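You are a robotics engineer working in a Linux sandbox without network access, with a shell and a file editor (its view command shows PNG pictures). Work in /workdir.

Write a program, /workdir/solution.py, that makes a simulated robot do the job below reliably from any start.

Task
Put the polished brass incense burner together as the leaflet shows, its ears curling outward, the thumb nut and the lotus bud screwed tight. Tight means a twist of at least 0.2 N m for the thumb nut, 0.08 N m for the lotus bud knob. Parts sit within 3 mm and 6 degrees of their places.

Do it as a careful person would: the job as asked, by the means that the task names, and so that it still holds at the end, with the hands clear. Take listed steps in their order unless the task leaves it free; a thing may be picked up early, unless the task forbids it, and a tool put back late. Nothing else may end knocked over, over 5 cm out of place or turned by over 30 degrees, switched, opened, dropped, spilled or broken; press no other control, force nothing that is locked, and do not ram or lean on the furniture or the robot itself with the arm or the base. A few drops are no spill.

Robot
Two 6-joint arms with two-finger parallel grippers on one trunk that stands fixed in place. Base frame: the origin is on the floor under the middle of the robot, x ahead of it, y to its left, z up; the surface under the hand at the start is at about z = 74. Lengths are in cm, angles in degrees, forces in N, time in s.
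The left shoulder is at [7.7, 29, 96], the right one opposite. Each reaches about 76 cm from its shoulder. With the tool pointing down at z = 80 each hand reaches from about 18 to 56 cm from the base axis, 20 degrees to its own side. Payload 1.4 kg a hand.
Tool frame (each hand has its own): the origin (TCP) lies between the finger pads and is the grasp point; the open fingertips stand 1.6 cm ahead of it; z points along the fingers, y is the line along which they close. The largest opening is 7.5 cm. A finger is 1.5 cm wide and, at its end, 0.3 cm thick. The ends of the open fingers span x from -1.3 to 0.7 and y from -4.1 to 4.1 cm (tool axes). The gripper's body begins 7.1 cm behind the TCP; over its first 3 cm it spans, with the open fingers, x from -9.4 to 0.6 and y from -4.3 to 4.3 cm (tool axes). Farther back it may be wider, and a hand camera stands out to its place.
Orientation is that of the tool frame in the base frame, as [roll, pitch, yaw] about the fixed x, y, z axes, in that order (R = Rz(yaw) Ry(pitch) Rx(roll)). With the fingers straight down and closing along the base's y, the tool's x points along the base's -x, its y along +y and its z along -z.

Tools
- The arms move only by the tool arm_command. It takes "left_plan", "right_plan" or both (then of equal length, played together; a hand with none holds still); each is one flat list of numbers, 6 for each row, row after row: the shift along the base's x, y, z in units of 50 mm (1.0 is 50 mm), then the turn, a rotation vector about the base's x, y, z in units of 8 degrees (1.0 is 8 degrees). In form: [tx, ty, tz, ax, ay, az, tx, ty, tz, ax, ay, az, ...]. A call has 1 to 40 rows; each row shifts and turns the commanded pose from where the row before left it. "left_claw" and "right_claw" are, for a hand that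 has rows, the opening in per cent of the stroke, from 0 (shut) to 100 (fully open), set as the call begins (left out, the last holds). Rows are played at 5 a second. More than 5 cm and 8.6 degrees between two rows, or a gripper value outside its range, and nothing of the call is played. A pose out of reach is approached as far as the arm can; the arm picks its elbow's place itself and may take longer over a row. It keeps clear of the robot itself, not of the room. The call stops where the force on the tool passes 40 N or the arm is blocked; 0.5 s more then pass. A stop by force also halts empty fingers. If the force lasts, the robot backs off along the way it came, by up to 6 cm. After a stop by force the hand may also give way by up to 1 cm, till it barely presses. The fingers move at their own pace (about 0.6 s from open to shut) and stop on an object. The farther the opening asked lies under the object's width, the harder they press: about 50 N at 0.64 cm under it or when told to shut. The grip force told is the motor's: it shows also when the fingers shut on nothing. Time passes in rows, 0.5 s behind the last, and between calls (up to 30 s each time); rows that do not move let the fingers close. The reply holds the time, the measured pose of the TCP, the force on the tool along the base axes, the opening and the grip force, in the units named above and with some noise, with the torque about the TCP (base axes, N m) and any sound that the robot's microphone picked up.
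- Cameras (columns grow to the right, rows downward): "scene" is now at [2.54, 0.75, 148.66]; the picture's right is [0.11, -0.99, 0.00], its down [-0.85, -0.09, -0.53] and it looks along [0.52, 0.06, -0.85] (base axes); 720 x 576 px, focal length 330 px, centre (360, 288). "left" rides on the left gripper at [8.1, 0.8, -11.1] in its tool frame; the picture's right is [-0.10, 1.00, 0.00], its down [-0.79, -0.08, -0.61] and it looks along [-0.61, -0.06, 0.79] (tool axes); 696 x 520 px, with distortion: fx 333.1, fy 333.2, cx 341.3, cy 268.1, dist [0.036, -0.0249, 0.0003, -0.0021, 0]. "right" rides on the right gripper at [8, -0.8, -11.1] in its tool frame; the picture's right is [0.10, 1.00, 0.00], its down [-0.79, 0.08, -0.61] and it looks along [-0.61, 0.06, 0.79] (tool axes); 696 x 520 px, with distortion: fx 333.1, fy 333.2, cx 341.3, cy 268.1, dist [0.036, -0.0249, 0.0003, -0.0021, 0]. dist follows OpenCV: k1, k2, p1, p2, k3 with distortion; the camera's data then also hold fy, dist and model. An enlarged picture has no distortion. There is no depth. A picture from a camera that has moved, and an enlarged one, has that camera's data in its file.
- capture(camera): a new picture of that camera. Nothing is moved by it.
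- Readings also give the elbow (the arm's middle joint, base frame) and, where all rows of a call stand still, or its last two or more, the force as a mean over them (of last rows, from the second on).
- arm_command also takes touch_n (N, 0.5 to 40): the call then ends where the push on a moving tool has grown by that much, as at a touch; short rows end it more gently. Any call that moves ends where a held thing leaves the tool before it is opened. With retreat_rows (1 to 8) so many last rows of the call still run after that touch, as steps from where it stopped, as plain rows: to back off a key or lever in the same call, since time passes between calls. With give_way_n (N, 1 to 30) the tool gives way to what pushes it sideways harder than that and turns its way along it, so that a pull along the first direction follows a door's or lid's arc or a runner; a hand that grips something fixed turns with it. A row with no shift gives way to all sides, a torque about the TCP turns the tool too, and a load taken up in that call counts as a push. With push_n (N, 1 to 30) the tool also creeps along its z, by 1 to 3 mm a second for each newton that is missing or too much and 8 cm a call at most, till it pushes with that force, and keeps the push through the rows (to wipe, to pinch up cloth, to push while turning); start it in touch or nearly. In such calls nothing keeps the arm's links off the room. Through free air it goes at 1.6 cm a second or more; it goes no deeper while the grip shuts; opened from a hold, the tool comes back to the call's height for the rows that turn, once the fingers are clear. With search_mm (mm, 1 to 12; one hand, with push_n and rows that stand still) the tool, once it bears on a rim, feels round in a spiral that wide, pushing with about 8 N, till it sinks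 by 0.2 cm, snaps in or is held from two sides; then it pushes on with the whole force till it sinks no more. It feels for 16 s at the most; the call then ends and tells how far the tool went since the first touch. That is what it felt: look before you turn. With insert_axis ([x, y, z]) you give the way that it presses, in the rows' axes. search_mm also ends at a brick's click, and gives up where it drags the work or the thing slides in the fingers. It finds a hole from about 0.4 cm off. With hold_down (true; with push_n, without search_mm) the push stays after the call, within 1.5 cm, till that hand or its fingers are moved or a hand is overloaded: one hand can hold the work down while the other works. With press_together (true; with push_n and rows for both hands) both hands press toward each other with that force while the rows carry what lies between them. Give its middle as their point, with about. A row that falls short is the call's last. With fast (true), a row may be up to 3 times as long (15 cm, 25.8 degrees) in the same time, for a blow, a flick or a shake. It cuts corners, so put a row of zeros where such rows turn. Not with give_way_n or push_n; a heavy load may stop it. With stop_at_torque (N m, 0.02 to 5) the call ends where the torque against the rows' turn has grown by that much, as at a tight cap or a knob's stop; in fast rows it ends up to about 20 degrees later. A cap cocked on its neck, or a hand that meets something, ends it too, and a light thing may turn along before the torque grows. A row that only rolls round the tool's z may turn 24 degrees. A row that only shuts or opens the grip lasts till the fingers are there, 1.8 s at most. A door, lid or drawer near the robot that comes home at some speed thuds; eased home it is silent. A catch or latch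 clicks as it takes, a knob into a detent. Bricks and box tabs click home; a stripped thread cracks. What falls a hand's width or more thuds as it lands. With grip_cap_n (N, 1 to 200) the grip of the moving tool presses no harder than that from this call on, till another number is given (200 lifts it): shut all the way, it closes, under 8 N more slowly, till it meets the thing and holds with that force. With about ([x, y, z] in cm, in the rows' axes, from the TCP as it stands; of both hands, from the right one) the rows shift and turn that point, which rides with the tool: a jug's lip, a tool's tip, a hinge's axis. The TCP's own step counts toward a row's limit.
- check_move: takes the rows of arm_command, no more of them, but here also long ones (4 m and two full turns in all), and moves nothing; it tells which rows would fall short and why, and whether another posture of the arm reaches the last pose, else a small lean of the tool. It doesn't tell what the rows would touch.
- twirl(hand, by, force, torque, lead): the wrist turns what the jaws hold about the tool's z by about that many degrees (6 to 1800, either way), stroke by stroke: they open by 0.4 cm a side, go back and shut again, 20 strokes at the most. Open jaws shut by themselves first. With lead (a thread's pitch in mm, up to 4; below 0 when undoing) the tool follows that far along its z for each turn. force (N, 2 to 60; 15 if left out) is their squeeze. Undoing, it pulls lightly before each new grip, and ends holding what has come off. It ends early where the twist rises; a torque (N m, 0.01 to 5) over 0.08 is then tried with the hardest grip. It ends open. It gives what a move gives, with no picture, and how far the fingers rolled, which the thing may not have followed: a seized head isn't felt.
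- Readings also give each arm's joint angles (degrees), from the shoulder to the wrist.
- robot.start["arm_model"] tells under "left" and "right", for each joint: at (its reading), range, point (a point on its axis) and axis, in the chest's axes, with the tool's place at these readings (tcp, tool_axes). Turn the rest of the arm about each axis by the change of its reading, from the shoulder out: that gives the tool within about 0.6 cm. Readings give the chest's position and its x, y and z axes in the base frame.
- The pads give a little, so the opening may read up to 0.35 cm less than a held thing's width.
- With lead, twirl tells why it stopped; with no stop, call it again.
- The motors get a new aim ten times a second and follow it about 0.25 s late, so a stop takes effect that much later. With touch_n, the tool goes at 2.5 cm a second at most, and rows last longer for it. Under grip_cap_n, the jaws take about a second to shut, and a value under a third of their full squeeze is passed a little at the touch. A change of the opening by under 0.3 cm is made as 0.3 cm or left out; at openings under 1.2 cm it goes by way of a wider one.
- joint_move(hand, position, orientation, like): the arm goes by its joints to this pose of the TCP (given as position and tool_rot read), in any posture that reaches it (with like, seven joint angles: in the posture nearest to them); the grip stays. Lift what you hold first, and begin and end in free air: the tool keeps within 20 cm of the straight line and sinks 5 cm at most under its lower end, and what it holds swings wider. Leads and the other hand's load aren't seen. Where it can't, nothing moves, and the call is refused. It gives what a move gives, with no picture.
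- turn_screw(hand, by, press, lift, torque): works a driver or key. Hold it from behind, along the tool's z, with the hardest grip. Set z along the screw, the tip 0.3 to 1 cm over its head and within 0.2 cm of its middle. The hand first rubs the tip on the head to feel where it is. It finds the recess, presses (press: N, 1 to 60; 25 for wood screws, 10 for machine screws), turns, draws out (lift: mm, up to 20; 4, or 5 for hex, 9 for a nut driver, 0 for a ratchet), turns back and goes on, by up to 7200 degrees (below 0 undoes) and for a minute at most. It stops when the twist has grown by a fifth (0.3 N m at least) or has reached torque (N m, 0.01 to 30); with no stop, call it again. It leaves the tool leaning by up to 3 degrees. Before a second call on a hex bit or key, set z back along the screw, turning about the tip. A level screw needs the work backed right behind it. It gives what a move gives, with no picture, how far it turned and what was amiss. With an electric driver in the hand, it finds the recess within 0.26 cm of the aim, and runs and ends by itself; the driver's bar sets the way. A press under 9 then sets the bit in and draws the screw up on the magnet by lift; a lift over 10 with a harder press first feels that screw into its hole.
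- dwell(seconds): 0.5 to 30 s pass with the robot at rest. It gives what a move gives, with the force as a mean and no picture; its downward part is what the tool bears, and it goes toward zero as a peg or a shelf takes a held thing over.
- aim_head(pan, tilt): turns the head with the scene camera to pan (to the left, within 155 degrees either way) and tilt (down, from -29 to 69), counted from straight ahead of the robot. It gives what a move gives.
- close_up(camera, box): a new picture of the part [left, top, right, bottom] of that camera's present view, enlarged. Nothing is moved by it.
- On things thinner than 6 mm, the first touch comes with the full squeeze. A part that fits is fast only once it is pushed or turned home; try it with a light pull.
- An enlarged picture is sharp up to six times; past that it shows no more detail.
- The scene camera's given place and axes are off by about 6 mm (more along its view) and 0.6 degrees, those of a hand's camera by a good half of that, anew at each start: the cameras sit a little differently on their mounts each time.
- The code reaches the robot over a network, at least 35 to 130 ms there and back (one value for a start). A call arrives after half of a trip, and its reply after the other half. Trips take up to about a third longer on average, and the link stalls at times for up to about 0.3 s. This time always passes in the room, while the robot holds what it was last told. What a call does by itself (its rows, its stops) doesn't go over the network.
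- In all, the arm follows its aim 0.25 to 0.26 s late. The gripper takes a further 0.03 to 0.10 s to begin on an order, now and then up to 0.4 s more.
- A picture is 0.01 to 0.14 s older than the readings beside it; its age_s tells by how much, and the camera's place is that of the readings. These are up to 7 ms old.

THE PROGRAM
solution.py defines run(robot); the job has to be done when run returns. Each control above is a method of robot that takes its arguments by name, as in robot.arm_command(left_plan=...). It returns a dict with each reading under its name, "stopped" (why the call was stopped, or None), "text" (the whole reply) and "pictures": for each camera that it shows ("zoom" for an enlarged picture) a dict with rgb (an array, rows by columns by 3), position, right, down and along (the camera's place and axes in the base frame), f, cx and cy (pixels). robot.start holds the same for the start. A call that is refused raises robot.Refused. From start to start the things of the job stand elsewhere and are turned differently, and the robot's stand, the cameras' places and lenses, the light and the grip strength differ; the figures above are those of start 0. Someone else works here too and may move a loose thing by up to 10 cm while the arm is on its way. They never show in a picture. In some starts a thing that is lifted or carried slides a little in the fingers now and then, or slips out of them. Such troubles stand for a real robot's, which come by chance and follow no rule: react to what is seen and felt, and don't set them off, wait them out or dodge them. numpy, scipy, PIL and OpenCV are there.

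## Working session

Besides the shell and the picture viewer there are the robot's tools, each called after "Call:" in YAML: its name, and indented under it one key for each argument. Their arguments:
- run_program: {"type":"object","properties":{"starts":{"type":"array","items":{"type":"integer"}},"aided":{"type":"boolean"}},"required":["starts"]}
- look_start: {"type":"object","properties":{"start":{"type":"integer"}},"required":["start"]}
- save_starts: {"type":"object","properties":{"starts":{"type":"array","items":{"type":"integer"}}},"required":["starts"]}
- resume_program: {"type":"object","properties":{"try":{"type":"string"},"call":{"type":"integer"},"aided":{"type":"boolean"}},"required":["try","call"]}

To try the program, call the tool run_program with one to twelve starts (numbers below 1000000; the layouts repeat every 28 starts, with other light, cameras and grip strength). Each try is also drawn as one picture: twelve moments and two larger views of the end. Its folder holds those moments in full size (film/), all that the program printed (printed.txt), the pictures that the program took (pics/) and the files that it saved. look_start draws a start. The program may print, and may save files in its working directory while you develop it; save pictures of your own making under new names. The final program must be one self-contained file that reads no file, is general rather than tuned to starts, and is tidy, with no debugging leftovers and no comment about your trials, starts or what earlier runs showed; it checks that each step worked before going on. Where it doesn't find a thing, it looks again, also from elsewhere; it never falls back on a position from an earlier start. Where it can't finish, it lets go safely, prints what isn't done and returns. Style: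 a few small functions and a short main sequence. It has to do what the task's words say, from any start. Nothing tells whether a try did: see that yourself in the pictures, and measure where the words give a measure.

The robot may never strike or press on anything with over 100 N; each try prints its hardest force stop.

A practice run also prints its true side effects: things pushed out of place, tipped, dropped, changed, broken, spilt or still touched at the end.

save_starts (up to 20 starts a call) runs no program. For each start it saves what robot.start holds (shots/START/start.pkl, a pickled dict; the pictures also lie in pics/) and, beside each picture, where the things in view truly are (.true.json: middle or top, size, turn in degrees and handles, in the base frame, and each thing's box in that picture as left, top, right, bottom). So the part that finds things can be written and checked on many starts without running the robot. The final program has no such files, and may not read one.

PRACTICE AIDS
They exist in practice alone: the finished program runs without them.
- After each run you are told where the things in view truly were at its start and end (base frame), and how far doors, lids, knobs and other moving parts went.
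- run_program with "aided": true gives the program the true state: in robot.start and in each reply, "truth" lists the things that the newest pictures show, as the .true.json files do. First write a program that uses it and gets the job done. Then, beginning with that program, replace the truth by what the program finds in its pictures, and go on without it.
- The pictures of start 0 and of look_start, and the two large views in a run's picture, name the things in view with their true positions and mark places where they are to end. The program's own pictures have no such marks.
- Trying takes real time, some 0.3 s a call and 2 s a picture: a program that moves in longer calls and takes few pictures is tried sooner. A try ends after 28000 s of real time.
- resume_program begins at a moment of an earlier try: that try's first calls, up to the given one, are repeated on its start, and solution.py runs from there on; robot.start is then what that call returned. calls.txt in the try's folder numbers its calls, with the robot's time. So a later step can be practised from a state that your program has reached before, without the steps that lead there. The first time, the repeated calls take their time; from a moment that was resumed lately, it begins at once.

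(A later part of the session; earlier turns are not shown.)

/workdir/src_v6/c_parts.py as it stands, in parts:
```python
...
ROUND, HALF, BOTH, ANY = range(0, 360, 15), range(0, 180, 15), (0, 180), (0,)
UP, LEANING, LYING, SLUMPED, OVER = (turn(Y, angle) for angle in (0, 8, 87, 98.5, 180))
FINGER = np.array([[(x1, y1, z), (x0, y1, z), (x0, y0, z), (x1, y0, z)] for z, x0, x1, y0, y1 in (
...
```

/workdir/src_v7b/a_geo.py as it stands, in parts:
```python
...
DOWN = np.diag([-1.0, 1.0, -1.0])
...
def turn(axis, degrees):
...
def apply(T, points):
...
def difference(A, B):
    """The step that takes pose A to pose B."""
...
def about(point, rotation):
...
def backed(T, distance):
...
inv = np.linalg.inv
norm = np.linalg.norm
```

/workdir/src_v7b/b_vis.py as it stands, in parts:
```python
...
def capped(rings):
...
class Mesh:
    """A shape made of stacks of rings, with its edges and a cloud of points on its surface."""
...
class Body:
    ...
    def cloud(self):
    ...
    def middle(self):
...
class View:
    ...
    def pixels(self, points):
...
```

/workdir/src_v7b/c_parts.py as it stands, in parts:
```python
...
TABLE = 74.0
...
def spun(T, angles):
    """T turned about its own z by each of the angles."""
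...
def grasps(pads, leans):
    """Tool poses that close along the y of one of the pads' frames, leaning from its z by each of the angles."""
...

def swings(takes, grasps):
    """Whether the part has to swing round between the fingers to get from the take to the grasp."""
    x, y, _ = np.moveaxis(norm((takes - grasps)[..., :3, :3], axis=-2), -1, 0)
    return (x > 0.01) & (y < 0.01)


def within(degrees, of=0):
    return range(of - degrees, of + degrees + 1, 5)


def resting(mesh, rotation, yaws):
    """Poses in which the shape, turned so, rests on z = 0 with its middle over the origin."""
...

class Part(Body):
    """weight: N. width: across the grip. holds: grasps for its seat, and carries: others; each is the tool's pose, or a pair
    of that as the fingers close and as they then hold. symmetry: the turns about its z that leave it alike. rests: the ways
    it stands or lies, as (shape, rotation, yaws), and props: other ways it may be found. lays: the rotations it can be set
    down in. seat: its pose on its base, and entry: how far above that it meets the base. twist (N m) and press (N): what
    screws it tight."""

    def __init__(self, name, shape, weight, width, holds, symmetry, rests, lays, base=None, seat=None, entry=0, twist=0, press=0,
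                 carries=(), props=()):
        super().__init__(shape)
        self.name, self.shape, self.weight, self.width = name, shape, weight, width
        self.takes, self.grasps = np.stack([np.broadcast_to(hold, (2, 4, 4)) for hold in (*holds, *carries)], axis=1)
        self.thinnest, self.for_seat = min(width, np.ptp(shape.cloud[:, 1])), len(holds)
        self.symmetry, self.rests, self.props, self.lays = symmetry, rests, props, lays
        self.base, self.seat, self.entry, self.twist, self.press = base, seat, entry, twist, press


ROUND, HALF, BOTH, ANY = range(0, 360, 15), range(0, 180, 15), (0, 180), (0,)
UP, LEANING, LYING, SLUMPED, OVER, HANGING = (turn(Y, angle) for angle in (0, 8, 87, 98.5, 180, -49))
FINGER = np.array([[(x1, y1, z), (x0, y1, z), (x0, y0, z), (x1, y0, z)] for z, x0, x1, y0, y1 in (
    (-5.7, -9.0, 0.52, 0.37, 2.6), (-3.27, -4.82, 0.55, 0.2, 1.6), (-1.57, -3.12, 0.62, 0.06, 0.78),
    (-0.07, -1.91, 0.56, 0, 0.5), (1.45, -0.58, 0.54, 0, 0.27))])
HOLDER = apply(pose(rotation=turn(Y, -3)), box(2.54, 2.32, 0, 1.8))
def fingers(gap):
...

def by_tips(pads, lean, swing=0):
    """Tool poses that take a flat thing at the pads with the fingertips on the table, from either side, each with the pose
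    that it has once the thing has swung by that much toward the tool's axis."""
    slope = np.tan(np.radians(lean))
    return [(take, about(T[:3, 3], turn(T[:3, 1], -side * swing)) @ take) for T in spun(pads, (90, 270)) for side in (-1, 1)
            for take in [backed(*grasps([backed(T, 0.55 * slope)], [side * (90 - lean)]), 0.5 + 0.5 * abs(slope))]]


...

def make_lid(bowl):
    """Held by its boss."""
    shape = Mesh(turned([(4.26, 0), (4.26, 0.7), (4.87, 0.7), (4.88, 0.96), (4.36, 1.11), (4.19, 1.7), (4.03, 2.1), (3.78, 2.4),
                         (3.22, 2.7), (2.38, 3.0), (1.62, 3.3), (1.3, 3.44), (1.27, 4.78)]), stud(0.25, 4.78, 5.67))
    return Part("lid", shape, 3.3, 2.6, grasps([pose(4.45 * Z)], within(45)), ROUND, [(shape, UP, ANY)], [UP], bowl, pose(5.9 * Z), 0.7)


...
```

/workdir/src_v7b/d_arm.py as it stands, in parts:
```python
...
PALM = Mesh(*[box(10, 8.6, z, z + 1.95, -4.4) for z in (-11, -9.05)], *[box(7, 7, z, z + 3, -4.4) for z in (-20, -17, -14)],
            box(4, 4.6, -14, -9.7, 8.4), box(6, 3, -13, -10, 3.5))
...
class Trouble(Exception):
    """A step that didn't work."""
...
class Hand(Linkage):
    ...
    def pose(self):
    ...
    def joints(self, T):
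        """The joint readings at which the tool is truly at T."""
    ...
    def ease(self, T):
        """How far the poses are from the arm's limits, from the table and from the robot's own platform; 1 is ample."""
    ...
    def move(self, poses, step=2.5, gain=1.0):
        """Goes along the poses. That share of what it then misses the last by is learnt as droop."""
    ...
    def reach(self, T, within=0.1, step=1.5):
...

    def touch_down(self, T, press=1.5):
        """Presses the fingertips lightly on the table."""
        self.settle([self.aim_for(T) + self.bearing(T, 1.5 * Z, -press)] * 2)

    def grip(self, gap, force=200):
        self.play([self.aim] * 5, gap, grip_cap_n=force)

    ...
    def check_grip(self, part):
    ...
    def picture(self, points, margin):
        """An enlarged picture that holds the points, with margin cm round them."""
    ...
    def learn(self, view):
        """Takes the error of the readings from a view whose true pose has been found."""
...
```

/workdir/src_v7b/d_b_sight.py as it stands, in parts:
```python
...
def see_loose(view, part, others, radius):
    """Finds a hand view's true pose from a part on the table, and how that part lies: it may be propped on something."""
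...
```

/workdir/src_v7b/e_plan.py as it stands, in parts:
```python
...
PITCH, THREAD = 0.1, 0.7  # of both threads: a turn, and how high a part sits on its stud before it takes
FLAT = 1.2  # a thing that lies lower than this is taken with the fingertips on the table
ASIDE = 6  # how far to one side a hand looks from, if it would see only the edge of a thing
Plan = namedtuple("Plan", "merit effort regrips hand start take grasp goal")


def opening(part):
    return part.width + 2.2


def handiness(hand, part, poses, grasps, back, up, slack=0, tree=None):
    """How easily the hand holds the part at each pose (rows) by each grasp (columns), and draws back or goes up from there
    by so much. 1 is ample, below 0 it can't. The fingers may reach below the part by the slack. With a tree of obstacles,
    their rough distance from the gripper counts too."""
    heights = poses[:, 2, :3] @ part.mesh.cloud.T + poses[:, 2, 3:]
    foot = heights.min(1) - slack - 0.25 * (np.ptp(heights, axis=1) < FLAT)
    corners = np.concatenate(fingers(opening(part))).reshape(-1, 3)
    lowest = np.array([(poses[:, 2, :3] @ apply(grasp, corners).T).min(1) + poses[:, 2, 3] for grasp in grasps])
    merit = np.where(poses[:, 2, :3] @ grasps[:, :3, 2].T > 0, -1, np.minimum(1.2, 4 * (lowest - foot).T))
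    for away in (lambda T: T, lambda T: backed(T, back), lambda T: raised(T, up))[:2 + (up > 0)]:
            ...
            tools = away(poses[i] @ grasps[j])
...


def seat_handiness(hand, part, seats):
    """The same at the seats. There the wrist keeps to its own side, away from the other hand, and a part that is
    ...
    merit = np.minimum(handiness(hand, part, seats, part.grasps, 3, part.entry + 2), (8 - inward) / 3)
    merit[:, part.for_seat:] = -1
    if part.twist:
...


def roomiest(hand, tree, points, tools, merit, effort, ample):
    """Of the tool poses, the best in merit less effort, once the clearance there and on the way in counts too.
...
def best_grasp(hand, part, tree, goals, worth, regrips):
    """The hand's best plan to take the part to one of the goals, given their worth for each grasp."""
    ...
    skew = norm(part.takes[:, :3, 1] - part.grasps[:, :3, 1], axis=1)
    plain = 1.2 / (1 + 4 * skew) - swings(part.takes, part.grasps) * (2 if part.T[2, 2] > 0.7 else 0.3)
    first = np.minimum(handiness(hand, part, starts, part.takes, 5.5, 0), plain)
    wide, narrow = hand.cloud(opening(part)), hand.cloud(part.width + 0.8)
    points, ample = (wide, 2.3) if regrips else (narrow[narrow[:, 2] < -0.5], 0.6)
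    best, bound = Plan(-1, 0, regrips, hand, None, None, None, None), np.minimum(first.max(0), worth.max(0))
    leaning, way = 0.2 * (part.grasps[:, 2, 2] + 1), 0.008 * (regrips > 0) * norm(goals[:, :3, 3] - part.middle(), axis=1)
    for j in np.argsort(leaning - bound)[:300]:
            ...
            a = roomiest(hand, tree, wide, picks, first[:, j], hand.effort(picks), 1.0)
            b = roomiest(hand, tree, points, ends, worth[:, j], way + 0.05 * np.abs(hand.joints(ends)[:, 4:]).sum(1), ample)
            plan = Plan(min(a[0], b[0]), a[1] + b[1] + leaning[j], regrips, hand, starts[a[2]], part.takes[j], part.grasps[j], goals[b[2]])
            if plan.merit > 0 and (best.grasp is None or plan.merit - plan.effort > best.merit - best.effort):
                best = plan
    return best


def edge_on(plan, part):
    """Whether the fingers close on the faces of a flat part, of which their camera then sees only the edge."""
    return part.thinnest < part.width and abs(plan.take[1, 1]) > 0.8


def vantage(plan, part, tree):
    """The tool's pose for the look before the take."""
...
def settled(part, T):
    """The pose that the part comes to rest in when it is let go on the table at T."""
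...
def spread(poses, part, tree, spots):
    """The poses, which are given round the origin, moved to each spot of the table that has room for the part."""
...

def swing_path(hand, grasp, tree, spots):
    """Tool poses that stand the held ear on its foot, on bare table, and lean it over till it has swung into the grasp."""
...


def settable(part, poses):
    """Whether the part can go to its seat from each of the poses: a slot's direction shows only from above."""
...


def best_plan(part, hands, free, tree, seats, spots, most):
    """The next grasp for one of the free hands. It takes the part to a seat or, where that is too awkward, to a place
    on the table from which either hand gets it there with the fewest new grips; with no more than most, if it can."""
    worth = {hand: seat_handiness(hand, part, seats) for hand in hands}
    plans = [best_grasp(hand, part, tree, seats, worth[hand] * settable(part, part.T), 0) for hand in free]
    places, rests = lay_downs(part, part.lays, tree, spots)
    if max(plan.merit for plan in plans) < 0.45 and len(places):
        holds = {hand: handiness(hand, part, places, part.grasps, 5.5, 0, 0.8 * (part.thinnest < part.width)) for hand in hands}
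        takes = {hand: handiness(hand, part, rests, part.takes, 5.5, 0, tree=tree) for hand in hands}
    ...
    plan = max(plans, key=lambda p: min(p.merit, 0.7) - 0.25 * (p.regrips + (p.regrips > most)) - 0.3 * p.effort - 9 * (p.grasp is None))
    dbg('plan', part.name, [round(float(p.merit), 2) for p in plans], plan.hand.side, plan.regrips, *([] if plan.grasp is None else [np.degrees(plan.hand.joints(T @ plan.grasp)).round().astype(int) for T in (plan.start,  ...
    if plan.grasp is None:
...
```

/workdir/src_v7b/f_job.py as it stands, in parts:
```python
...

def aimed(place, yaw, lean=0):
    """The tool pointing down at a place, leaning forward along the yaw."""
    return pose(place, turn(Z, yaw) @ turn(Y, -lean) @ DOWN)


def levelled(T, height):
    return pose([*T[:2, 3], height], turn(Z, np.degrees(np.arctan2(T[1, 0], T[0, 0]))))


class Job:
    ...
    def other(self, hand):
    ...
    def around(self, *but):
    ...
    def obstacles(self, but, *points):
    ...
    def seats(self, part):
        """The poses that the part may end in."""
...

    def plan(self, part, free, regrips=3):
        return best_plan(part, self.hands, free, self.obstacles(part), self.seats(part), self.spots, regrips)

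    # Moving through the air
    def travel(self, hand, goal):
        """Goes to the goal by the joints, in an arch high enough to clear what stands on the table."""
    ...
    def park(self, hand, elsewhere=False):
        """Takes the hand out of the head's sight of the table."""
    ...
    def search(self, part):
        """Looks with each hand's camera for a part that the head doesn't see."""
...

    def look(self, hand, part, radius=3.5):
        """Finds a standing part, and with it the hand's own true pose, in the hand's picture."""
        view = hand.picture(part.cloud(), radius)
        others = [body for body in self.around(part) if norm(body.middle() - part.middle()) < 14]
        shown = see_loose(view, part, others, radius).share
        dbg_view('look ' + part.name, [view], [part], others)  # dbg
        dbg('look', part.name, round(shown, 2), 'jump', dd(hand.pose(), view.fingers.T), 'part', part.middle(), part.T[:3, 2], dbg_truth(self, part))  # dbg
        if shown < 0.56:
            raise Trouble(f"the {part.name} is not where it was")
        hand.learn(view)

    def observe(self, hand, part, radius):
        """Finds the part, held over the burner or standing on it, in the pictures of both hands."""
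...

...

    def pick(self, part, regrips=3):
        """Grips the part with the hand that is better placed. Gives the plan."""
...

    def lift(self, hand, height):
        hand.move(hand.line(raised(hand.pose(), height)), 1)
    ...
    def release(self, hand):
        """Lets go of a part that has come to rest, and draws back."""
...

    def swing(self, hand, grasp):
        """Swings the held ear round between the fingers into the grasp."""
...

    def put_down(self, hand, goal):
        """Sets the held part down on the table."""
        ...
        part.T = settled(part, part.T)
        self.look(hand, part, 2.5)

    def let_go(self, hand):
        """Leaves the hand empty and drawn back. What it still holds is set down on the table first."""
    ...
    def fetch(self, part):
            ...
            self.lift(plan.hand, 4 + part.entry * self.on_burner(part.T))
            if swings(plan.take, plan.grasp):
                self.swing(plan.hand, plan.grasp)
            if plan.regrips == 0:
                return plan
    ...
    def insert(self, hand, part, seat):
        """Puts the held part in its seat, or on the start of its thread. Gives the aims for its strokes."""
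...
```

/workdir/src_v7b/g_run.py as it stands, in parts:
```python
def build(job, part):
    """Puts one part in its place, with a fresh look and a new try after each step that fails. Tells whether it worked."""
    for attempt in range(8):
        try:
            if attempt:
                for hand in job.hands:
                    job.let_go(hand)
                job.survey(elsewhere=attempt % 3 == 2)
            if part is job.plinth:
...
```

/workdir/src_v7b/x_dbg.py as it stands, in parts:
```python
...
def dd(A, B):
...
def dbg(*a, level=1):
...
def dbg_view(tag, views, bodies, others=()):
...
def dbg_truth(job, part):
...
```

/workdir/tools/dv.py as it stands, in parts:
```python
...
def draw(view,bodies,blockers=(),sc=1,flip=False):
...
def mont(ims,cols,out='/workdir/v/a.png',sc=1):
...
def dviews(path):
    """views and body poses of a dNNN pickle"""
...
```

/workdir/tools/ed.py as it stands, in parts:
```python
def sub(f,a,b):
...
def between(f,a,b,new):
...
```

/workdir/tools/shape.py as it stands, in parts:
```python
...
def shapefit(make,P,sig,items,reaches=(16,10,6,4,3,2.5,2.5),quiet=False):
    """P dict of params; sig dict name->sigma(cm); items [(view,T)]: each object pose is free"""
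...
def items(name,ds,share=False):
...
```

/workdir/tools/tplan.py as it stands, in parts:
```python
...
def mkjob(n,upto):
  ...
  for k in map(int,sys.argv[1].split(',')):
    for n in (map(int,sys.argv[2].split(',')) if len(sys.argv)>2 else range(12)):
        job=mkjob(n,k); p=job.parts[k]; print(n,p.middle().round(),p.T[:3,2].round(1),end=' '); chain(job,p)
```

```bash
cd /workdir && cat > tools/t24.py <<'E'
import sys; sys.path.insert(0,'/workdir/tools')
from shape import *
O=[((-0.42,0),(0.36,0)),((-0.46,1.97),(0.36,1.97)),((-0.69,2.12),(0.71,2.12)),((-0.68,3.55),(0.78,3.4)),((-0.02,5.47),(1.2,4.58)),((0.35,5.95),(1.5,5.0)),((1.55,6.98),(2.05,5.42)),((1.95,7.06),(2.3,5.43)),((2.7,6.88),(2.66,5.24)),((3.05,6.6),(2.95,5.35)),((3.2,5.9),(3.17,5.6))]
P={'t':0.28}
for i,((a,b),(c,d)) in enumerate(O): P.update({f'a{i}':a,f'b{i}':b,f'c{i}':c,f'd{i}':d})
def make(P):
    t=P['t']; return Mesh(capped([[(P[f'c{i}'],t,P[f'd{i}']),(P[f'a{i}'],t,P[f'b{i}']),(P[f'a{i}'],-t,P[f'b{i}']),(P[f'c{i}'],-t,P[f'd{i}'])] for i in range(len(O))]))
it=[]
for n in '005 006 007 008 016 019 024 025'.split():
    (v,),b=dviews('/workdir/runs/040_start16/d'+n); v.block=[v.fingers]; it.append((v,b['second ear'].copy()))
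for s,a,b in ((14,38,44),(15,30,36),(17,33,39),(18,37,43)):
    it+=items('first ear',[f'/workdir/runs/037_start{s}/d{a+1:03d}'],True)+items('second ear',[f'/workdir/runs/037_start{s}/d{b+1:03d}'],True)
P,bodies=shapefit(make,P,{'*':0.04,'b0':0,'d0':0,'t':.02},it,reaches=(6,4,3,2.5,2.5))
print([((round(float(P[f'a{i}']),2),round(float(P[f'b{i}']),2)),(round(float(P[f'c{i}']),2),round(float(P[f'd{i}']),2))) for i in range(len(O))],P['t'])
print(np.ptp(make(P).faces.reshape(-1,3),axis=0))
for (v,T),b in zip(it[8::2],bodies[8::2]): print((inv(T)@b.T)[:3,3],dd(T,b.T)[3:])
ims=[]
for (v,_),b in list(zip(it,bodies))[:16:1]:
    uv=v.pixels(b.cloud()); c=(uv.min(0)+uv.max(0))/2; h=np.ptp(uv,axis=0).max()/2+20
    M=np.array([[180/h,0,180-c[0]*180/h],[0,180/h,180-c[1]*180/h]])
    ims.append(cv2.warpAffine(draw(v,[b],v.block),M,(360,360),flags=cv2.INTER_CUBIC))
mont(ims,4)
E
export OMP_NUM_THREADS=1; python3 tools/t24.py
```

```text
Traceback (most recent call last):
  File "/workdir/tools/t24.py", line 13, in <module>
    P,bodies=shapefit(make,P,{'*':0.04,'b0':0,'d0':0,'t':.02},it,reaches=(6,4,3,2.5,2.5))
             ~~~~~~~~^^^^^^^^^^^^^^^^^^^^^^^^^^^^^^^^^^^^^^^^^^^^^^^^^^^^^^^^^^^^^^^^^^^^
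  File "/workdir/tools/shape.py", line 22, in shapefit
    uv,nn,off,st=nearest_edges(v,b,p,unit(c[e]-a[e]),reach); X=apply(b.T,p)
                 ~~~~~~~~~~~~~^^^^^^^^^^^^^^^^^^^^^^^^^^^^^
  File "/workdir/src/b_vis.py", line 138, in nearest_edges
    f = sum(cv2.remap(view.features, np.float32(line + k * along), None, cv2.INTER_LINEAR, borderMode=cv2.BORDER_REPLICATE)
        ~~~^^^^^^^^^^^^^^^^^^^^^^^^^^^^^^^^^^^^^^^^^^^^^^^^^^^^^^^^^^^^^^^^^^^^^^^^^^^^^^^^^^^^^^^^^^^^^^^^^^^^^^^^^^^^^^^^
  File "/workdir/src/b_vis.py", line 138, in <genexpr>
    f = sum(cv2.remap(view.features, np.float32(line + k * along), None, cv2.INTER_LINEAR, borderMode=cv2.BORDER_REPLICATE)
            ~~~~~~~~~^^^^^^^^^^^^^^^^^^^^^^^^^^^^^^^^^^^^^^^^^^^^^^^^^^^^^^^^^^^^^^^^^^^^^^^^^^^^^^^^^^^^^^^^^^^^^^^^^^^^^^
cv2.error: OpenCV(4.12.0) /io/opencv/modules/imgproc/src/imgwarp.cpp:1703: error: (-215:Assertion failed) !_map1.empty() in function 'remap'
```

View /workdir/v/a.png

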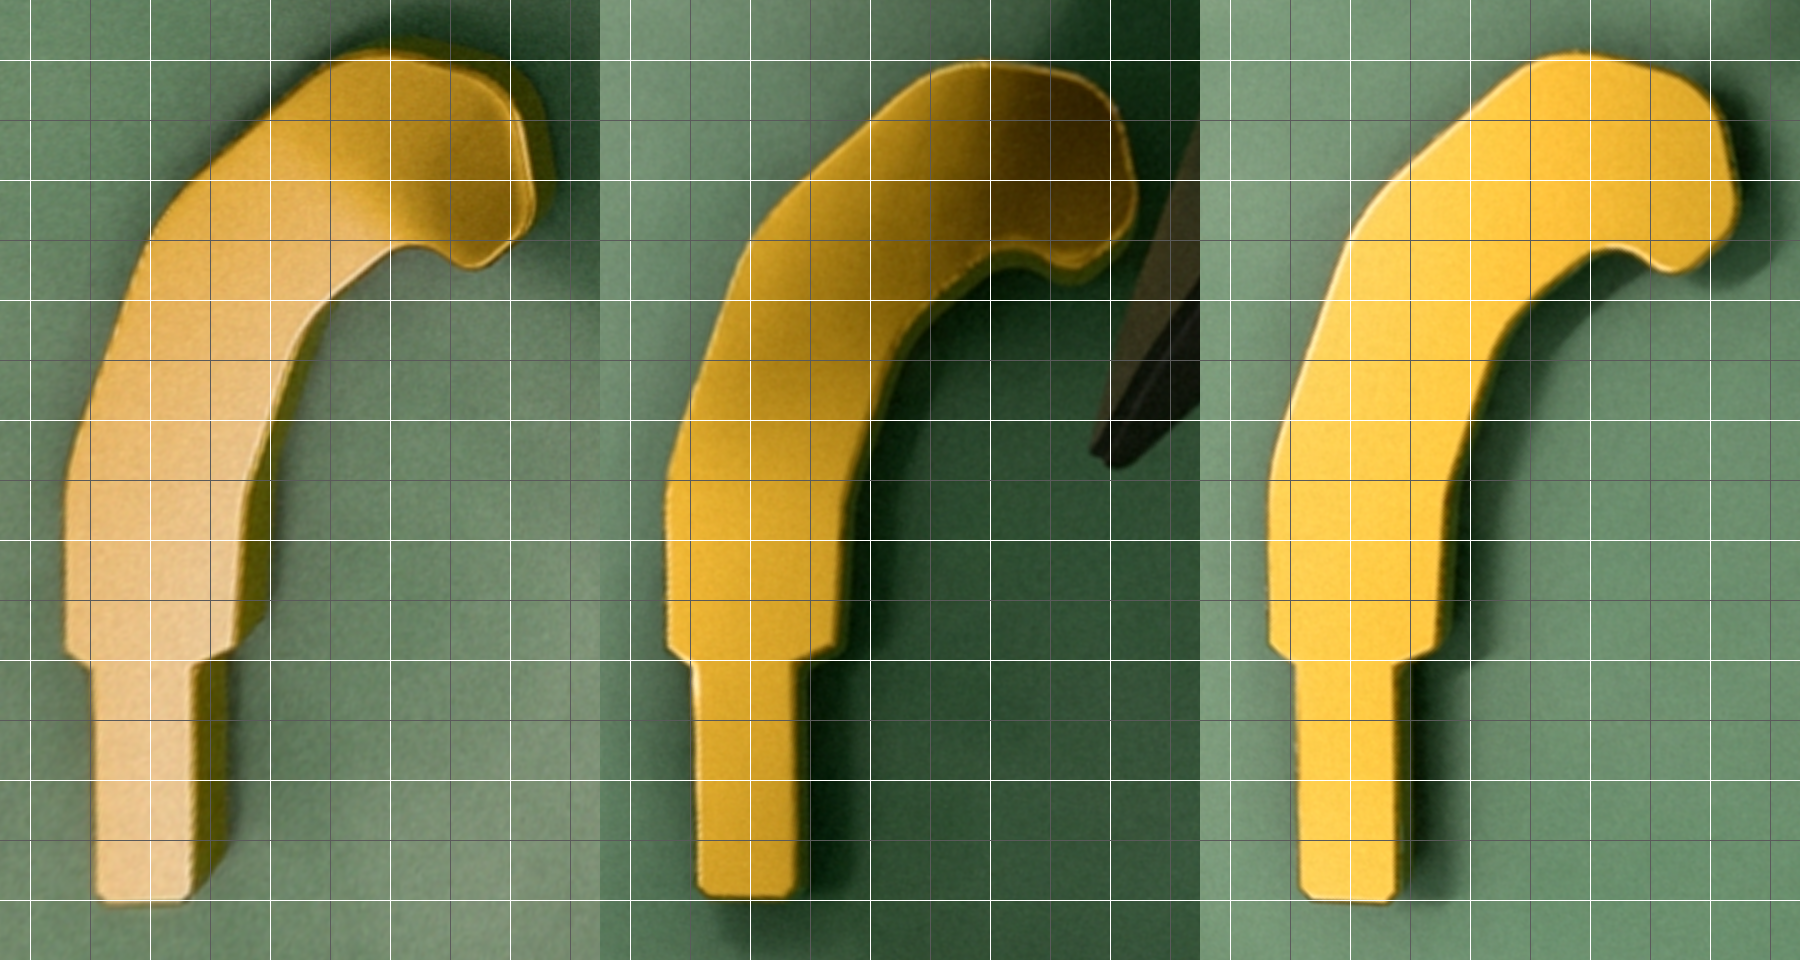

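```bash
cd /workdir && python3 - <<'E'
s=open('tools/t24.py').read()
s=s.replace("+items('second ear',[f'/workdir/runs/037_start{s}/d{b+1:03d}'],True)","+items('first ear',[f'/workdir/runs/037_start{s}/d{a:03d}'],True)")
open('tools/t24.py','w').write(s)
E
export OMP_NUM_THREADS=1; python3 tools/t24.py
```

```text
found [0.94 0.92 0.89 0.91 0.89 0.84 0.78 0.92 0.89 0.93 0.9  0.9  0.89 0.93 0.9  0.9  0.85 0.97 0.88 0.95 0.94 0.97 0.89 0.97]
t=0.272, a0=-0.411(+-0.02), b0=0.000, c0=0.377(+-0.02), d0=0.000, a1=-0.471, b1=1.943(+-0.02), c1=0.384, d1=1.952(+-0.02), a2=-0.699, b2=2.090(+-0.02), c2=0.715, d2=2.096(+-0.02), a3=-0.706, b3=3.547(+-0.03), c3=0.804, d3=3.392(+-0.03), a4=-0.045(+-0.02), b4=5.471(+-0.03), c4=1.211(+-0.02), d4=4.595(+-0.03), a5=0.317(+-0.02), b5=5.979(+-0.02), c5=1.500(+-0.02), d5=4.985(+-0.02), a6=1.508(+-0.02), b6=6.987(+-0.02), c6=2.045(+-0.03), d6=5.399(+-0.02), a7=1.953(+-0.03), b7=7.065, c7=2.291(+-0.03), d7=5.402(+-0.02), a8=2.717(+-0.03), b8=6.890(+-0.02), c8=2.668(+-0.02), d8=5.207(+-0.02), a9=3.065(+-0.02), b9=6.609(+-0.02), c9=2.947(+-0.03), d9=5.340(+-0.02), a10=3.221(+-0.02), b10=5.895(+-0.03), c10=3.180(+-0.02), d10=5.577(+-0.02)
[((-0.41, 0.0), (0.38, 0.0)), ((-0.47, 1.94), (0.38, 1.95)), ((-0.7, 2.09), (0.72, 2.1)), ((-0.71, 3.55), (0.8, 3.39)), ((-0.05, 5.47), (1.21, 4.59)), ((0.32, 5.98), (1.5, 4.99)), ((1.51, 6.99), (2.05, 5.4)), ((1.95, 7.07), (2.29, 5.4)), ((2.72, 6.89), (2.67, 5.21)), ((3.06, 6.61), (2.95, 5.34)), ((3.22, 5.89), (3.18, 5.58))] 0.27228112350559613
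[3.93 0.54 7.07]
[ 0.   -0.03  0.  ] [-0.28  0.29  0.01]
[-0.02 -0.   -0.02] [-0.29  0.4   0.11]
[-0.01 -0.01 -0.01] [-0.3  0.3 -0.1]
[-0.02 -0.01 -0.02] [-0.38  0.45  0.04]
[ 0.   -0.04  0.02] [-0.2   0.51 -0.64]
[ 0.01 -0.04  0.01] [-0.3   0.48 -0.66]
[-0.01  0.02  0.01] [-0.23  0.23 -0.04]
[-0.02  0.01  0.01] [-0.2   0.01 -0.19]
```

```bash
cd /workdir && python3 - <<'E'
import sys; sys.path.insert(0,'tools')
from ed import *
between('c_parts.py','def swings(','def within(','')
between('c_parts.py','class Part(Body):','ROUND, HALF','''class Part(Body):
    """weight: N. width: across the grip. holds: grasps for its seat, offers: those that hold it out to the other hand, and
    carries: others; each is the tool's pose, or a pair of that as the fingers close and as they then hold. symmetry: the turns
    about its z that leave it alike. rests: the ways it stands or lies, as (shape, rotation, yaws), and props: other ways it
    may be found. lays: the rotations it can be set down in. seat: its pose on its base, and entry: how far above that it
    meets the base. twist (N m) and press (N): what screws it tight."""

    def __init__(self, name, shape, weight, width, holds, symmetry, rests, lays, base=None, seat=None, entry=0, twist=0, press=0,
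                 offers=(), carries=(), props=()):
        super().__init__(shape)
        self.name, self.shape, self.weight, self.width = name, shape, weight, width
        self.takes, self.grasps = np.stack([np.broadcast_to(hold, (2, 4, 4)) for hold in (*holds, *offers, *carries)], axis=1)
        self.uses = np.repeat([SEAT, OFFER, CARRY], [len(holds), len(offers), len(carries)])
        self.thinnest = min(width, np.ptp(shape.cloud[:, 1]))
        self.symmetry, self.rests, self.props, self.lays = symmetry, rests, props, lays
        self.base, self.seat, self.entry, self.twist, self.press = base, seat, entry, twist, press
        self.flat = self.thinnest < width


SEAT, OFFER, CARRY = range(3)
''')
sub('c_parts.py','UP, LEANING, LYING, SLUMPED, OVER, HANGING = (turn(Y, angle) for angle in (0, 8, 87, 98.5, 180, -49))','UP, LEANING, LYING, SLUMPED, OVER = (turn(Y, angle) for angle in (0, 8, 87, 98.5, 180))')
between('c_parts.py','def by_tips(','def make_lid(','''def pinches(x, z, run):
    """The ways in which the fingertips pinch a flat thing, from all round its run at that place. Each is the tool's pose as
    the fingers close, and once the thing has righted itself in them."""
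    def tool(roll, way, lean):
        tips = pose([x, 0, z], turn(Y, run) @ turn(Z, roll) @ turn(X, 90) @ turn(Z, way)) @ pose(-0.28 * Z, turn(Y, lean) @ DOWN)
        return tips @ pose([0.55 * np.clip(lean / 26, -1, 1), 0, -1.45])

    return [(tool(roll, way, lean), tool(90 * round(roll / 90), way, lean))
            for roll, way, lean in product(range(0, 360, 30), (90, 270), range(-39, 27, 13))]


def make_ear(name, bowl):
    """Held at its curl, by the back and the underside, which are parallel. Where it lies, one hand pinches its tang and
    holds it out to the other. The other pinches only take it to where it lies handier."""
    back = [(-0.41, 0), (-0.47, 1.94), (-0.7, 2.09), (-0.71, 3.55), (-0.05, 5.47), (0.32, 5.98), (1.51, 6.99), (1.95, 7.07),
            (2.72, 6.89), (3.06, 6.61), (3.22, 5.89)]
    under = [(0.38, 0), (0.38, 1.95), (0.72, 2.1), (0.8, 3.39), (1.21, 4.59), (1.5, 4.99), (2.05, 5.4), (2.29, 5.4),
             (2.67, 5.21), (2.95, 5.34), (3.18, 5.58)]
    plate = capped([[(a, 0.275, b), (c, 0.275, d), (c, -0.275, d), (a, -0.275, b)] for (a, b), (c, d) in zip(under, back)])
    shape, flat, on_edge = Mesh(plate), [turn(X, 90), turn(X, -90)], [turn(Y, -110), turn(Y, 63)]
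    curl, tang = pose([2.2, 0, 6.15], turn(Y, 49)), pinches(-0.03, 1.1, 0)
    rests = [(Mesh(plate, HOLDER), turn(Y, 3), ROUND), *[(shape, rotation, ROUND) for rotation in flat + on_edge]]
    props = [(shape, turn(Y, rise) @ turn(X, roll) @ on_edge[0], ROUND)
             for rise in (0, -15, 15, -30, -45, 30, -60) for roll in range(0, 360, 20)]
    return Part(name, shape, 0.5, 2.1, grasps(spun(curl, (90, 270)), within(45)), ANY, rests,
                flat + [turn(X, 25) @ rotation for rotation in on_edge], bowl, pose([6.72, 0, 2.97]), 1.8, props=props,
                offers=[(take, grasp) for take, grasp in tang if grasp[:3, 2] @ curl[:3, 2] > -0.3],
                carries=tang + pinches(0.25, 4.1, 18) + pinches(2.1, 6.1, 49) + pinches(1.96, 6.3, 76))


''')
sub('e_plan.py','FLAT = 1.2  # a thing that lies lower than this is taken with the fingertips on the table\n','')
sub('e_plan.py','"merit effort regrips hand start take grasp goal"','"merit effort regrips hand start take grasp use goal"')
sub('e_plan.py','''    heights = poses[:, 2, :3] @ part.mesh.cloud.T + poses[:, 2, 3:]
    foot = heights.min(1) - slack - 0.25 * (np.ptp(heights, axis=1) < FLAT)
''','''    foot = (poses[:, 2, :3] @ part.mesh.cloud.T + poses[:, 2, 3:]).min(1) - slack - 0.3 * part.flat
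''')
sub('e_plan.py','merit[:, part.for_seat:] = -1','merit[:, part.uses != SEAT] = -1')
sub('e_plan.py','''    plain = 1.2 / (1 + 4 * skew) - swings(part.takes, part.grasps) * (2 if part.T[2, 2] > 0.7 else 0.3)
''','''    plain = np.where((part.uses == SEAT) | (part.mesh is part.shape), 1.2 / (1 + 4 * skew), -1)
''')
sub('e_plan.py','Plan(-1, 0, regrips, hand, None, None, None, None)','Plan(-1, 0, regrips, hand, *[None] * 5)')
between('e_plan.py','            b = roomiest(hand, tree, points','            if plan.merit > 0 and','''            b = roomiest(hand, tree, points, ends, worth[:, j], way + 0.05 * np.abs(hand.joints(ends)[:, 4:]).sum(1), ample)
            if part.uses[j] == OFFER and not regrips:
                b = worth[:, j].max(), 0.3, 0
            plan = Plan(min(a[0], b[0]), a[1] + b[1] + leaning[j], regrips, hand, starts[a[2]], part.takes[j], part.grasps[j],
                        part.uses[j], goals[b[2]])
''')
sub('e_plan.py','leaning, way = 0.2 * (part.grasps[:, 2, 2] + 1), ','leaning = 0.2 * (np.where(part.uses == SEAT, part.grasps[:, 2, 2], part.takes[:, :3, 2] @ part.T[2, :3]) + 1)\n    way = ')
sub('e_plan.py','return part.thinnest < part.width and abs','return part.flat and abs')
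sub('e_plan.py','0.8 * (part.thinnest < part.width)','0.5 * part.flat')
between('e_plan.py','def swing_path(','def settable(','''def meeting(giver, hand, tree, seats, spots):
    """The giver's pose, over bare table, in which the hand best takes the part from it for one of the seats."""
    part, side = giver.held, np.sign(giver.base[1])
    tools = spread([T for height, yaw, lean in product((13, 19), (45, 70, 95, 120), (30, 55, 80))
                    for T in spun(aimed(height * Z, -side * yaw, lean), range(0, 360, 20))], part, tree, spots)
    holds, gripper = part.grasps[part.uses == SEAT], cKDTree(apply(giver.grasp, Mesh(*fingers(giver.gap), *PALM.stacks).cloud))
    apart = [gripper.query(apply(hold, hand.cloud(opening(part))))[0].min() / 1.5 - 1 for hold in holds]
    worth = np.minimum(seat_handiness(hand, part, seats).max(0)[:len(holds)], apart)
    takes = np.minimum(handiness(hand, part, tools @ inv(giver.grasp), holds, 5.5, 0, -0.5, tree), worth).max(1)
    merit = np.min([takes, giver.ease(tools), giver.ease(backed(tools, 5.5))], axis=0)
    effort = giver.effort(tools) / 3 + (tools[:, 2, 3] - TABLE) / 100
    merit, _, best = roomiest(giver, tree, giver.cloud(giver.gap), tools, merit, effort, 2.3)
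    dbg('meeting', round(float(merit), 2), np.round(np.max(worth), 2), merit > 0 and (tools[best][:3, 3], np.degrees(giver.joints(tools[best])).round()))  # dbg
    if merit < 0.1:
        raise Trouble(f"there is no room to hand the {part.name} over")
    return tools[best]


def evened(part):
    """The part's pose, made level if it is a flat thing that seems to lie nearly so: a small tilt hardly shows."""
    normal = part.T[:3, 1] * np.sign(part.T[2, 1])
    lies = part.flat and normal[2] > 0.975 and part.middle()[2] < TABLE + 3
    return about(part.middle(), Rot.from_rotvec(np.cross(normal, Z) * lies).as_matrix()) @ part.T


''')
sub('e_plan.py','''    plans = [best_grasp(hand, part, tree, seats, worth[hand] * settable''','''    worth = {hand: np.where(part.uses == OFFER, min(0.7, worth[other].max()), worth[hand]) for hand, other in (hands, hands[::-1])}
    plans = [best_grasp(hand, part, tree, seats, worth[hand] * settable''')
sub('e_plan.py','''    """The next grasp for one of the free hands. It takes the part to a seat or, where that is too awkward, to a place
    on the table from which either hand gets it there with the fewest new grips; with no more than most, if it can."""''','''    """The next grasp for one of the free hands. It takes the part to a seat or to the other hand or, where that is too awkward,
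    to a place on the table from which it gets there with the fewest new grips; with no more than most, if it can."""''')
sub('e_plan.py',"[np.degrees(plan.hand.joints(T @ plan.grasp)).round().astype(int) for T in (plan.start, plan.goal)]","['use', plan.use] + [np.degrees(plan.hand.joints(T)).round().astype(int) for T in (plan.start @ plan.take, plan.goal @ plan.grasp)]")
between('f_job.py','def aimed(','def levelled(','')
sub('e_plan.py','def opening(part):','''def aimed(place, yaw, lean=0):
    """The tool pointing down at a place, leaning forward along the yaw."""
    return pose(place, turn(Z, yaw) @ turn(Y, -lean) @ DOWN)


def opening(part):''')
sub('f_job.py','''    def plan(self, part, free, regrips=3):
        return best_plan(part, self.hands, free, self.obstacles(part), self.seats(part), self.spots, regrips)
''','''    def giving(self):
        """The gripper that holds a part out, if one does."""
        return [Body(mesh, hand.pose()) for hand in self.hands if hand.held for mesh in (Mesh(*fingers(hand.gap)), PALM)]

    def plan(self, part, free, regrips=3):
        part.T, tree = evened(part), self.obstacles(part, *[body.cloud() for body in self.giving()])
        return best_plan(part, self.hands, free, tree, self.seats(part), self.spots, regrips)
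''')
between('f_job.py','    def look(self','    def observe(','''    def look(self, hand, part, radius=3.5):
        """Finds a part in the hand's picture, and gives the view with the pose that it has by the part."""
        view = hand.picture(part.cloud(), radius)
        others = [body for body in self.around(part) + self.giving() if norm(body.middle() - part.middle()) < 14]
        shown = see_loose(view, part, others, radius).share
        dbg_view('look ' + part.name, [view], [part], others)  # dbg
        dbg('look', part.name, round(shown, 2), 'jump', dd(hand.pose(), view.fingers.T), 'part', part.middle(), part.T[:3, 2], part.T[2, 1].round(3), dbg_truth(self, part))  # dbg
        if shown < 0.56:
            raise Trouble(f"the {part.name} is not where it was")
        return view

''')
between('f_job.py','    def pick(self','    def lift(','''    def hover(self, plan, part, regrips):
        """Brings the plan's hand over the part, planning anew by what it sees. Gives the last plan."""
        hand = plan.hand
        hand.grip(opening(part))
        for _ in range(4):
            self.travel(hand, vantage(plan, part, self.obstacles(part)))
            hand.learn(self.look(hand, part))
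            plan = self.plan(part, [hand], regrips)
            off = difference(hand.pose(), backed(plan.start @ plan.take, 5.5))
            if norm(off[:3]) < 2.5 + ASIDE * edge_on(plan, part) and norm(off[3:]) < 0.25:
                return plan
        raise Trouble(f"the hand doesn't come to rest over the {part.name}")

    def pick(self, part, regrips=3):
        """Grips the part with the free hand that is better placed. Gives the plan."""
        self.search(part)
        plan = self.plan(part, [hand for hand in self.hands if not hand.held], regrips)
        hand = plan.hand
        if not self.giving():
            self.park(self.other(hand))
        plan = self.hover(plan, part, regrips)
        part.T = plan.start
        hand.reach(backed(part.T @ plan.take, 5.5 if edge_on(plan, part) else 2.5), 0.4)
        if not edge_on(plan, part):
            hand.learn(self.look(hand, part, 1.2))
        take = evened(part) @ plan.take
        hand.reach(backed(take, 0 if plan.use == SEAT else 0.4), 0.2)
        if plan.use != SEAT:
            hand.move([backed(take, -0.6)], gain=0)
        hand.grip(0)
        dbg('grip', part.name, hand.gap, hand.reply[hand.side + '_gripper_force'], dd(take, hand.pose()))  # dbg
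        hand.check_grip(part)
        if part.mesh is not part.shape:
            self.holders.append(Body(Mesh(HOLDER), part.T))
        part.mesh = part.shape
        hand.take(part, plan.grasp)
        return plan

''')
between('f_job.py','    def swing(self','    def put_down(','''    def hand_over(self, giver):
        """Passes the held part to the other hand. Gives that hand's plan."""
        part, hand = giver.held, self.other(giver)
        self.travel(giver, meeting(giver, hand, self.obstacles(part), self.seats(part), self.spots))
        giver.check_grip(part)
        part.T, error = giver.pose() @ inv(giver.grasp), hand.error
        plan = self.pick(part, 0)
        self.release(giver)
        self.park(giver)
        hand.error = error
        return plan

''')
sub('f_job.py','''        self.look(hand, part, 2.5)
''','''        view = self.look(hand, part, 2.5)
        part.T = settled(part, hand.pose() @ inv(view.fingers.T) @ part.T)
''')
sub('f_job.py','''            if swings(plan.take, plan.grasp):
                self.swing(plan.hand, plan.grasp)
''','''            if plan.regrips == 0 and plan.use == OFFER:
                plan = self.hand_over(plan.hand)
''')
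between('d_arm.py','    def touch_down(','    def grip(','')
sub('g_run.py','''                for hand in job.hands:
                    job.let_go(hand)
''','''                for hand in sorted(job.hands, key=lambda hand: hand.held is not None):
                    job.let_go(hand)
''')
sub('g_run.py','range(8)','range(12)')
E
cat > tools/tear2.py <<'E'
import sys; sys.path.insert(0,'/workdir/tools')
from tplan import *
builtins.dbg=lambda *a,level=1: print(*a[1:],end=' ') if a[0]=='meeting' else None
rng=np.random.default_rng(int(sys.argv[1]))
for k in range(int(sys.argv[2])):
    n=rng.integers(12); which=4+rng.integers(2); job=mkjob(n,which); p=job.parts[which]; job.holders.append(Body(Mesh(HOLDER),p.T)); p.mesh=p.shape
    r=rng.choice([1,2,1,2,3,4,*rng.integers(5,131,4)]); 
    for _ in range(50):
        xy=p.T[:2,3]+[rng.uniform(-12,0),rng.uniform(-5,5)]
        T=pose([*xy,74.8])@resting(p.shape,[*p.rests,*p.props][r][1],[rng.uniform(0,360)])[0]
        if job.obstacles(p).query(apply(T,p.shape.cloud))[0].min()>0.5: break
    p.T=T; print(n,which,'rest',r,p.middle().round(),end=': '); t=time.time(); most=3
    for _ in range(4):
        try:
            plan=job.plan(p,job.hands,most)
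            print(plan.hand.side,plan.regrips,round(plan.merit,2),'use',plan.use,'tilt',round(np.degrees(np.arccos(-(plan.start@plan.take)[2,2]))),end=' | ')
            if plan.regrips==0 and plan.use==OFFER:
                g=plan.hand; h=job.other(g); g.take(p,plan.grasp); g.gap=0.8
                g.read=meeting(g,h,job.obstacles(p),job.seats(p),job.spots); p.T=g.read@inv(g.grasp)
                plan=job.plan(p,[h],0); print('->',plan.regrips,round(plan.merit,2),np.degrees(h.joints(plan.start@plan.take)).round(),end=' ')
        except Trouble as e: print(e,end=''); break
        if plan.regrips==0: break
        p.T=settled(p,plan.goal); most=plan.regrips-1
    print(f'{time.time()-t:.0f}s')
E
export OMP_NUM_THREADS=1; (python3 tools/tear2.py 1 12 > /tmp/a1 2>&1 &) ; python3 tools/tear2.py 2 12; sleep 20; cat /tmp/a1
```

```text
10 4 rest 3 [ 52. -11.  77.]: right 1 0.7 use 2 tilt 10 | /workdir/tools/tear2.py:16: RuntimeWarning: invalid value encountered in arccos
  print(plan.hand.side,plan.regrips,round(plan.merit,2),'use',plan.use,'tilt',round(np.degrees(np.arccos(-(plan.start@plan.take)[2,2]))),end=' | ')
Traceback (most recent call last):
  File "/workdir/tools/tear2.py", line 16, in <module>
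    print(plan.hand.side,plan.regrips,round(plan.merit,2),'use',plan.use,'tilt',round(np.degrees(np.arccos(-(plan.start@plan.take)[2,2]))),end=' | ')
                                                                                ~~~~~^^^^^^^^^^^^^^^^^^^^^^^^^^^^^^^^^^^^^^^^^^^^^^^^^^^^^
ValueError: cannot convert float NaN to integer
```

```bash
cd /workdir && pkill -f tear2.py; sed -i 's/np.arccos(-(plan.start@plan.take)\[2,2\])/np.arccos(min(1,-(plan.start@plan.take)[2,2]))/' tools/tear2.py; export OMP_NUM_THREADS=1; (python3 -u tools/tear2.py 1 12 > /tmp/a1 2>&1 &) ; python3 tools/tear2.py 2 12; sleep 20; cat /tmp/a1
```

```text
10 4 rest 3 [ 52. -11.  77.]: right 1 0.7 use 2 tilt 10 | right 0 0.7 use 1 tilt 0 | 0.86 1.2 (array([ 31., -25.,  87.]), array([-23.,  33., 107.,  74., -46.,  47.])) -> 0 0.86 [-80.  47.  57.  36. -46.   6.] 23s
1 5 rest 11 [ 52. -19.  76.]: right 1 0.26 use 1 tilt 23 | left 0 0.7 use 1 tilt 13 | 1.2 1.2 (array([26., 10., 87.]), array([-16.,  31., 101.,  67.,  53.,  -7.])) -> 0 1.2 [74. 15. 95. 38. 20. 22.] 25s
8 5 rest 84 [ 55. -26.  78.]: right 1 0.7 use 2 tilt 56 | left 0 0.7 use 1 tilt 26 | 0.98 1.01 (array([31., 10., 93.]), array([-19.,  -4., 116.,  48.,  52.,  86.])) -> 0 1.1 [ 34.  27.  80.  61. -69. -68.] 19s
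11 4 rest 69 [ 55. -25.  77.]: right 0 0.7 use 1 tilt 21 | 0.97 1.2 (array([36., 10., 87.]), array([ 36.,  40.,  92.,  13., -45.,  96.])) -> 1 0.7 [-9. 27. 92. 64. 48.  4.] left 0 0.7 use 1 tilt 0 | 0.34 0.34 (array([31., 35., 93.]), array([ 52.,  28., 121.,  67.,  78., -33.])) -> 0 0.52 [ 71.  40.  77.  -5.  20. 109.] 24s
2 4 rest 3 [51. -8. 77.]: right 1 0.12 use 2 tilt 11 | left 0 0.7 use 1 tilt 13 | 1.2 1.2 (array([26., 10., 87.]), array([-16.,  31., 101.,  67.,  53.,  -7.])) -> 0 1.2 [74. 15. 95. 38. 20. 22.] 25s
1 4 rest 4 [ 55. -10.  76.]: right 0 0.69 use 1 tilt 14 | 1.14 1.2 (array([ 31., -25.,  87.]), array([-14.,  -3., 129.,  46., -55., -80.])) -> 0 1.14 [-45.  58.  53.  25.  63. -49.] 4s
11 4 rest 2 [ 51. -24.  75.]: right 0 0.64 use 1 tilt 13 | 0.86 0.86 (array([36., 10., 87.]), array([ 45.,  27., 102.,   9., -39., -94.])) -> 0 0.86 [ -3.  -0. 132.  28.  40. -98.] 4s
1 5 rest 61 [ 52. -15.  77.]: right 1 0.7 use 2 tilt 36 | left 0 0.7 use 1 tilt 13 | 1.1 1.1 (array([26., 10., 87.]), array([-15.,  32., 103.,  66.,  52., -25.])) -> 0 1.1 [ 63.   2. 120.  10.  -8.  -6.] 20s
6 5 rest 91 [ 45. -31.  78.]: right 1 0.7 use 1 tilt 21 | left 0 0.7 use 1 tilt 0 | 0.48 1.14 (array([31., 35., 93.]), array([ 52.,  28., 121.,  67.,  78., -33.])) -> 0 0.52 [ 71.  40.  76.  -4.  20. 109.] 21s
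6 4 rest 1 [ 49. -26.  75.]: right 0 0.7 use 1 tilt 39 | 1.14 1.14 (array([36., 25., 87.]), array([ 49.,  59.,  67., -21., -45.,  30.])) -> 0 0.94 [  8.   3. 104.  63.  26.  62.] 2s
11 4 rest 83 [ 48. -24.  78.]: right 0 0.7 use 1 tilt 41 | 0.53 1.2 (array([36., 20., 87.]), array([ 42.,  73.,  46.,  12., -75., 101.])) -> 1 0.7 [  6.  17. 100.  65.  41.  11.] left 0 0.7 use 1 tilt 0 | -1.0 -0.13 False there is no room to hand the first ear over12s
1 4 rest 90 [56. -5. 78.]: left 0 0.7 use 1 tilt 57 | 0.48 1.12 (array([31., 35., 93.]), array([ 52.,  28., 121.,  67.,  78., -33.])) -> 0 0.83 [ 76.  43.  66.   8.  39. 103.] 3s
5 5 rest 9 [ 49. -20.  75.]: right 1 0.68 use 2 tilt 26 | left 0 0.7 use 1 tilt 26 | 0.86 0.86 (array([26., 10., 87.]), array([-18.,  29., 100.,  67.,  53.,  10.])) -> 0 1.2 [80. 33. 68. 65. 38. 47.] 18s
11 4 rest 1 [ 55. -23.  75.]: right 0 0.7 use 1 tilt 26 | 0.89 1.02 (array([ 36., -35.,  87.]), array([-30.,   2., 125.,  33., -52., -65.])) -> 0 0.94 [-60.  56.  51.  12.  16.  33.] 4s
5 5 rest 62 [ 50. -23.  77.]: right 1 0.7 use 1 tilt 54 | left 0 0.7 use 1 tilt 13 | 0.89 0.89 (array([36., 10., 87.]), array([-16.,  14., 112.,  39.,  53.,  91.])) -> 0 1.2 [ 32.  41.  67.  64. -66. -63.] 21s
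1 4 rest 3 [ 52. -11.  77.]: right 1 0.7 use 2 tilt 10 | right 0 0.7 use 1 tilt 0 | 0.86 1.2 (array([ 31., -25.,  87.]), array([-23.,  33., 107.,  74., -46.,  47.])) -> 0 0.86 [-80.  47.  57.  36. -46.   6.] 24s
3 5 rest 3 [56.  3. 77.]: left 1 0.7 use 2 tilt 19 | right 0 0.7 use 1 tilt 26 | 0.95 1.12 (array([ 36., -35.,  87.]), array([-42.,  18., 128.,  29., -55.,  96.])) -> 0 0.71 [-65.  56.  42.  26.   9.  70.] 18s
7 5 rest 39 [ 54. -10.  77.]: right 1 0.37 use 2 tilt 44 | left 0 0.7 use 1 tilt 0 | 1.2 1.2 (array([26., 10., 87.]), array([-16.,  31., 101.,  67.,  53.,  -7.])) -> 0 1.2 [ 76.   9. 108.  21.  22.  10.] 27s
5 4 rest 106 [ 50. -12.  77.]: left 1 0.7 use 2 tilt 49 | left 0 0.7 use 1 tilt 0 | 0.6 0.66 (array([31., 10., 87.]), array([-26.,   6., 115.,  37.,  20., -20.])) -> 0 1.2 [ 32.  48.  63.  72. -46.  94.] 29s
11 4 rest 120 [ 55. -26.  78.]: right 0 0.7 use 1 tilt 54 | 0.94 1.1 (array([ 31., -25.,  87.]), array([-25.,  28., 113.,  74., -45.,  85.])) -> 0 0.94 [-60.  38.  69.  31.   8.  -0.] 6s
3 4 rest 2 [ 51. -13.  75.]: right 0 0.7 use 1 tilt 13 | 0.9 0.94 (array([ 31., -45.,  87.]), array([-56.,  29.,  97.,  69., -54., -28.])) -> 0 0.9 [-72.  69.  44. -14.  14.  35.] 6s
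4 5 rest 58 [54. -5. 77.]: left 1 0.7 use 2 tilt 27 | right 0 0.7 use 1 tilt 26 | 0.95 1.12 (array([ 36., -35.,  87.]), array([-41.,  18., 128.,  29., -55.,  96.])) -> 0 0.7 [-65.  56.  43.  26.   9.  70.] 17s
1 4 rest 4 [53. -5. 76.]: left 0 0.7 use 1 tilt 40 | 0.79 1.2 (array([26., 15., 87.]), array([  6.,  44., 121.,  61.,  76., -43.])) -> 0 1.2 [ 50.  21. 132. -43. -24.  79.] 1s
5 5 rest 2 [ 49. -21.  75.]: right 1 0.7 use 2 tilt 26 | left 0 0.7 use 1 tilt 0 | 0.6 0.66 (array([31., 10., 87.]), array([-26.,   6., 115.,  37.,  20., -20.])) -> 0 1.2 [ 32.  48.  63.  72. -46.  94.] 14s
```

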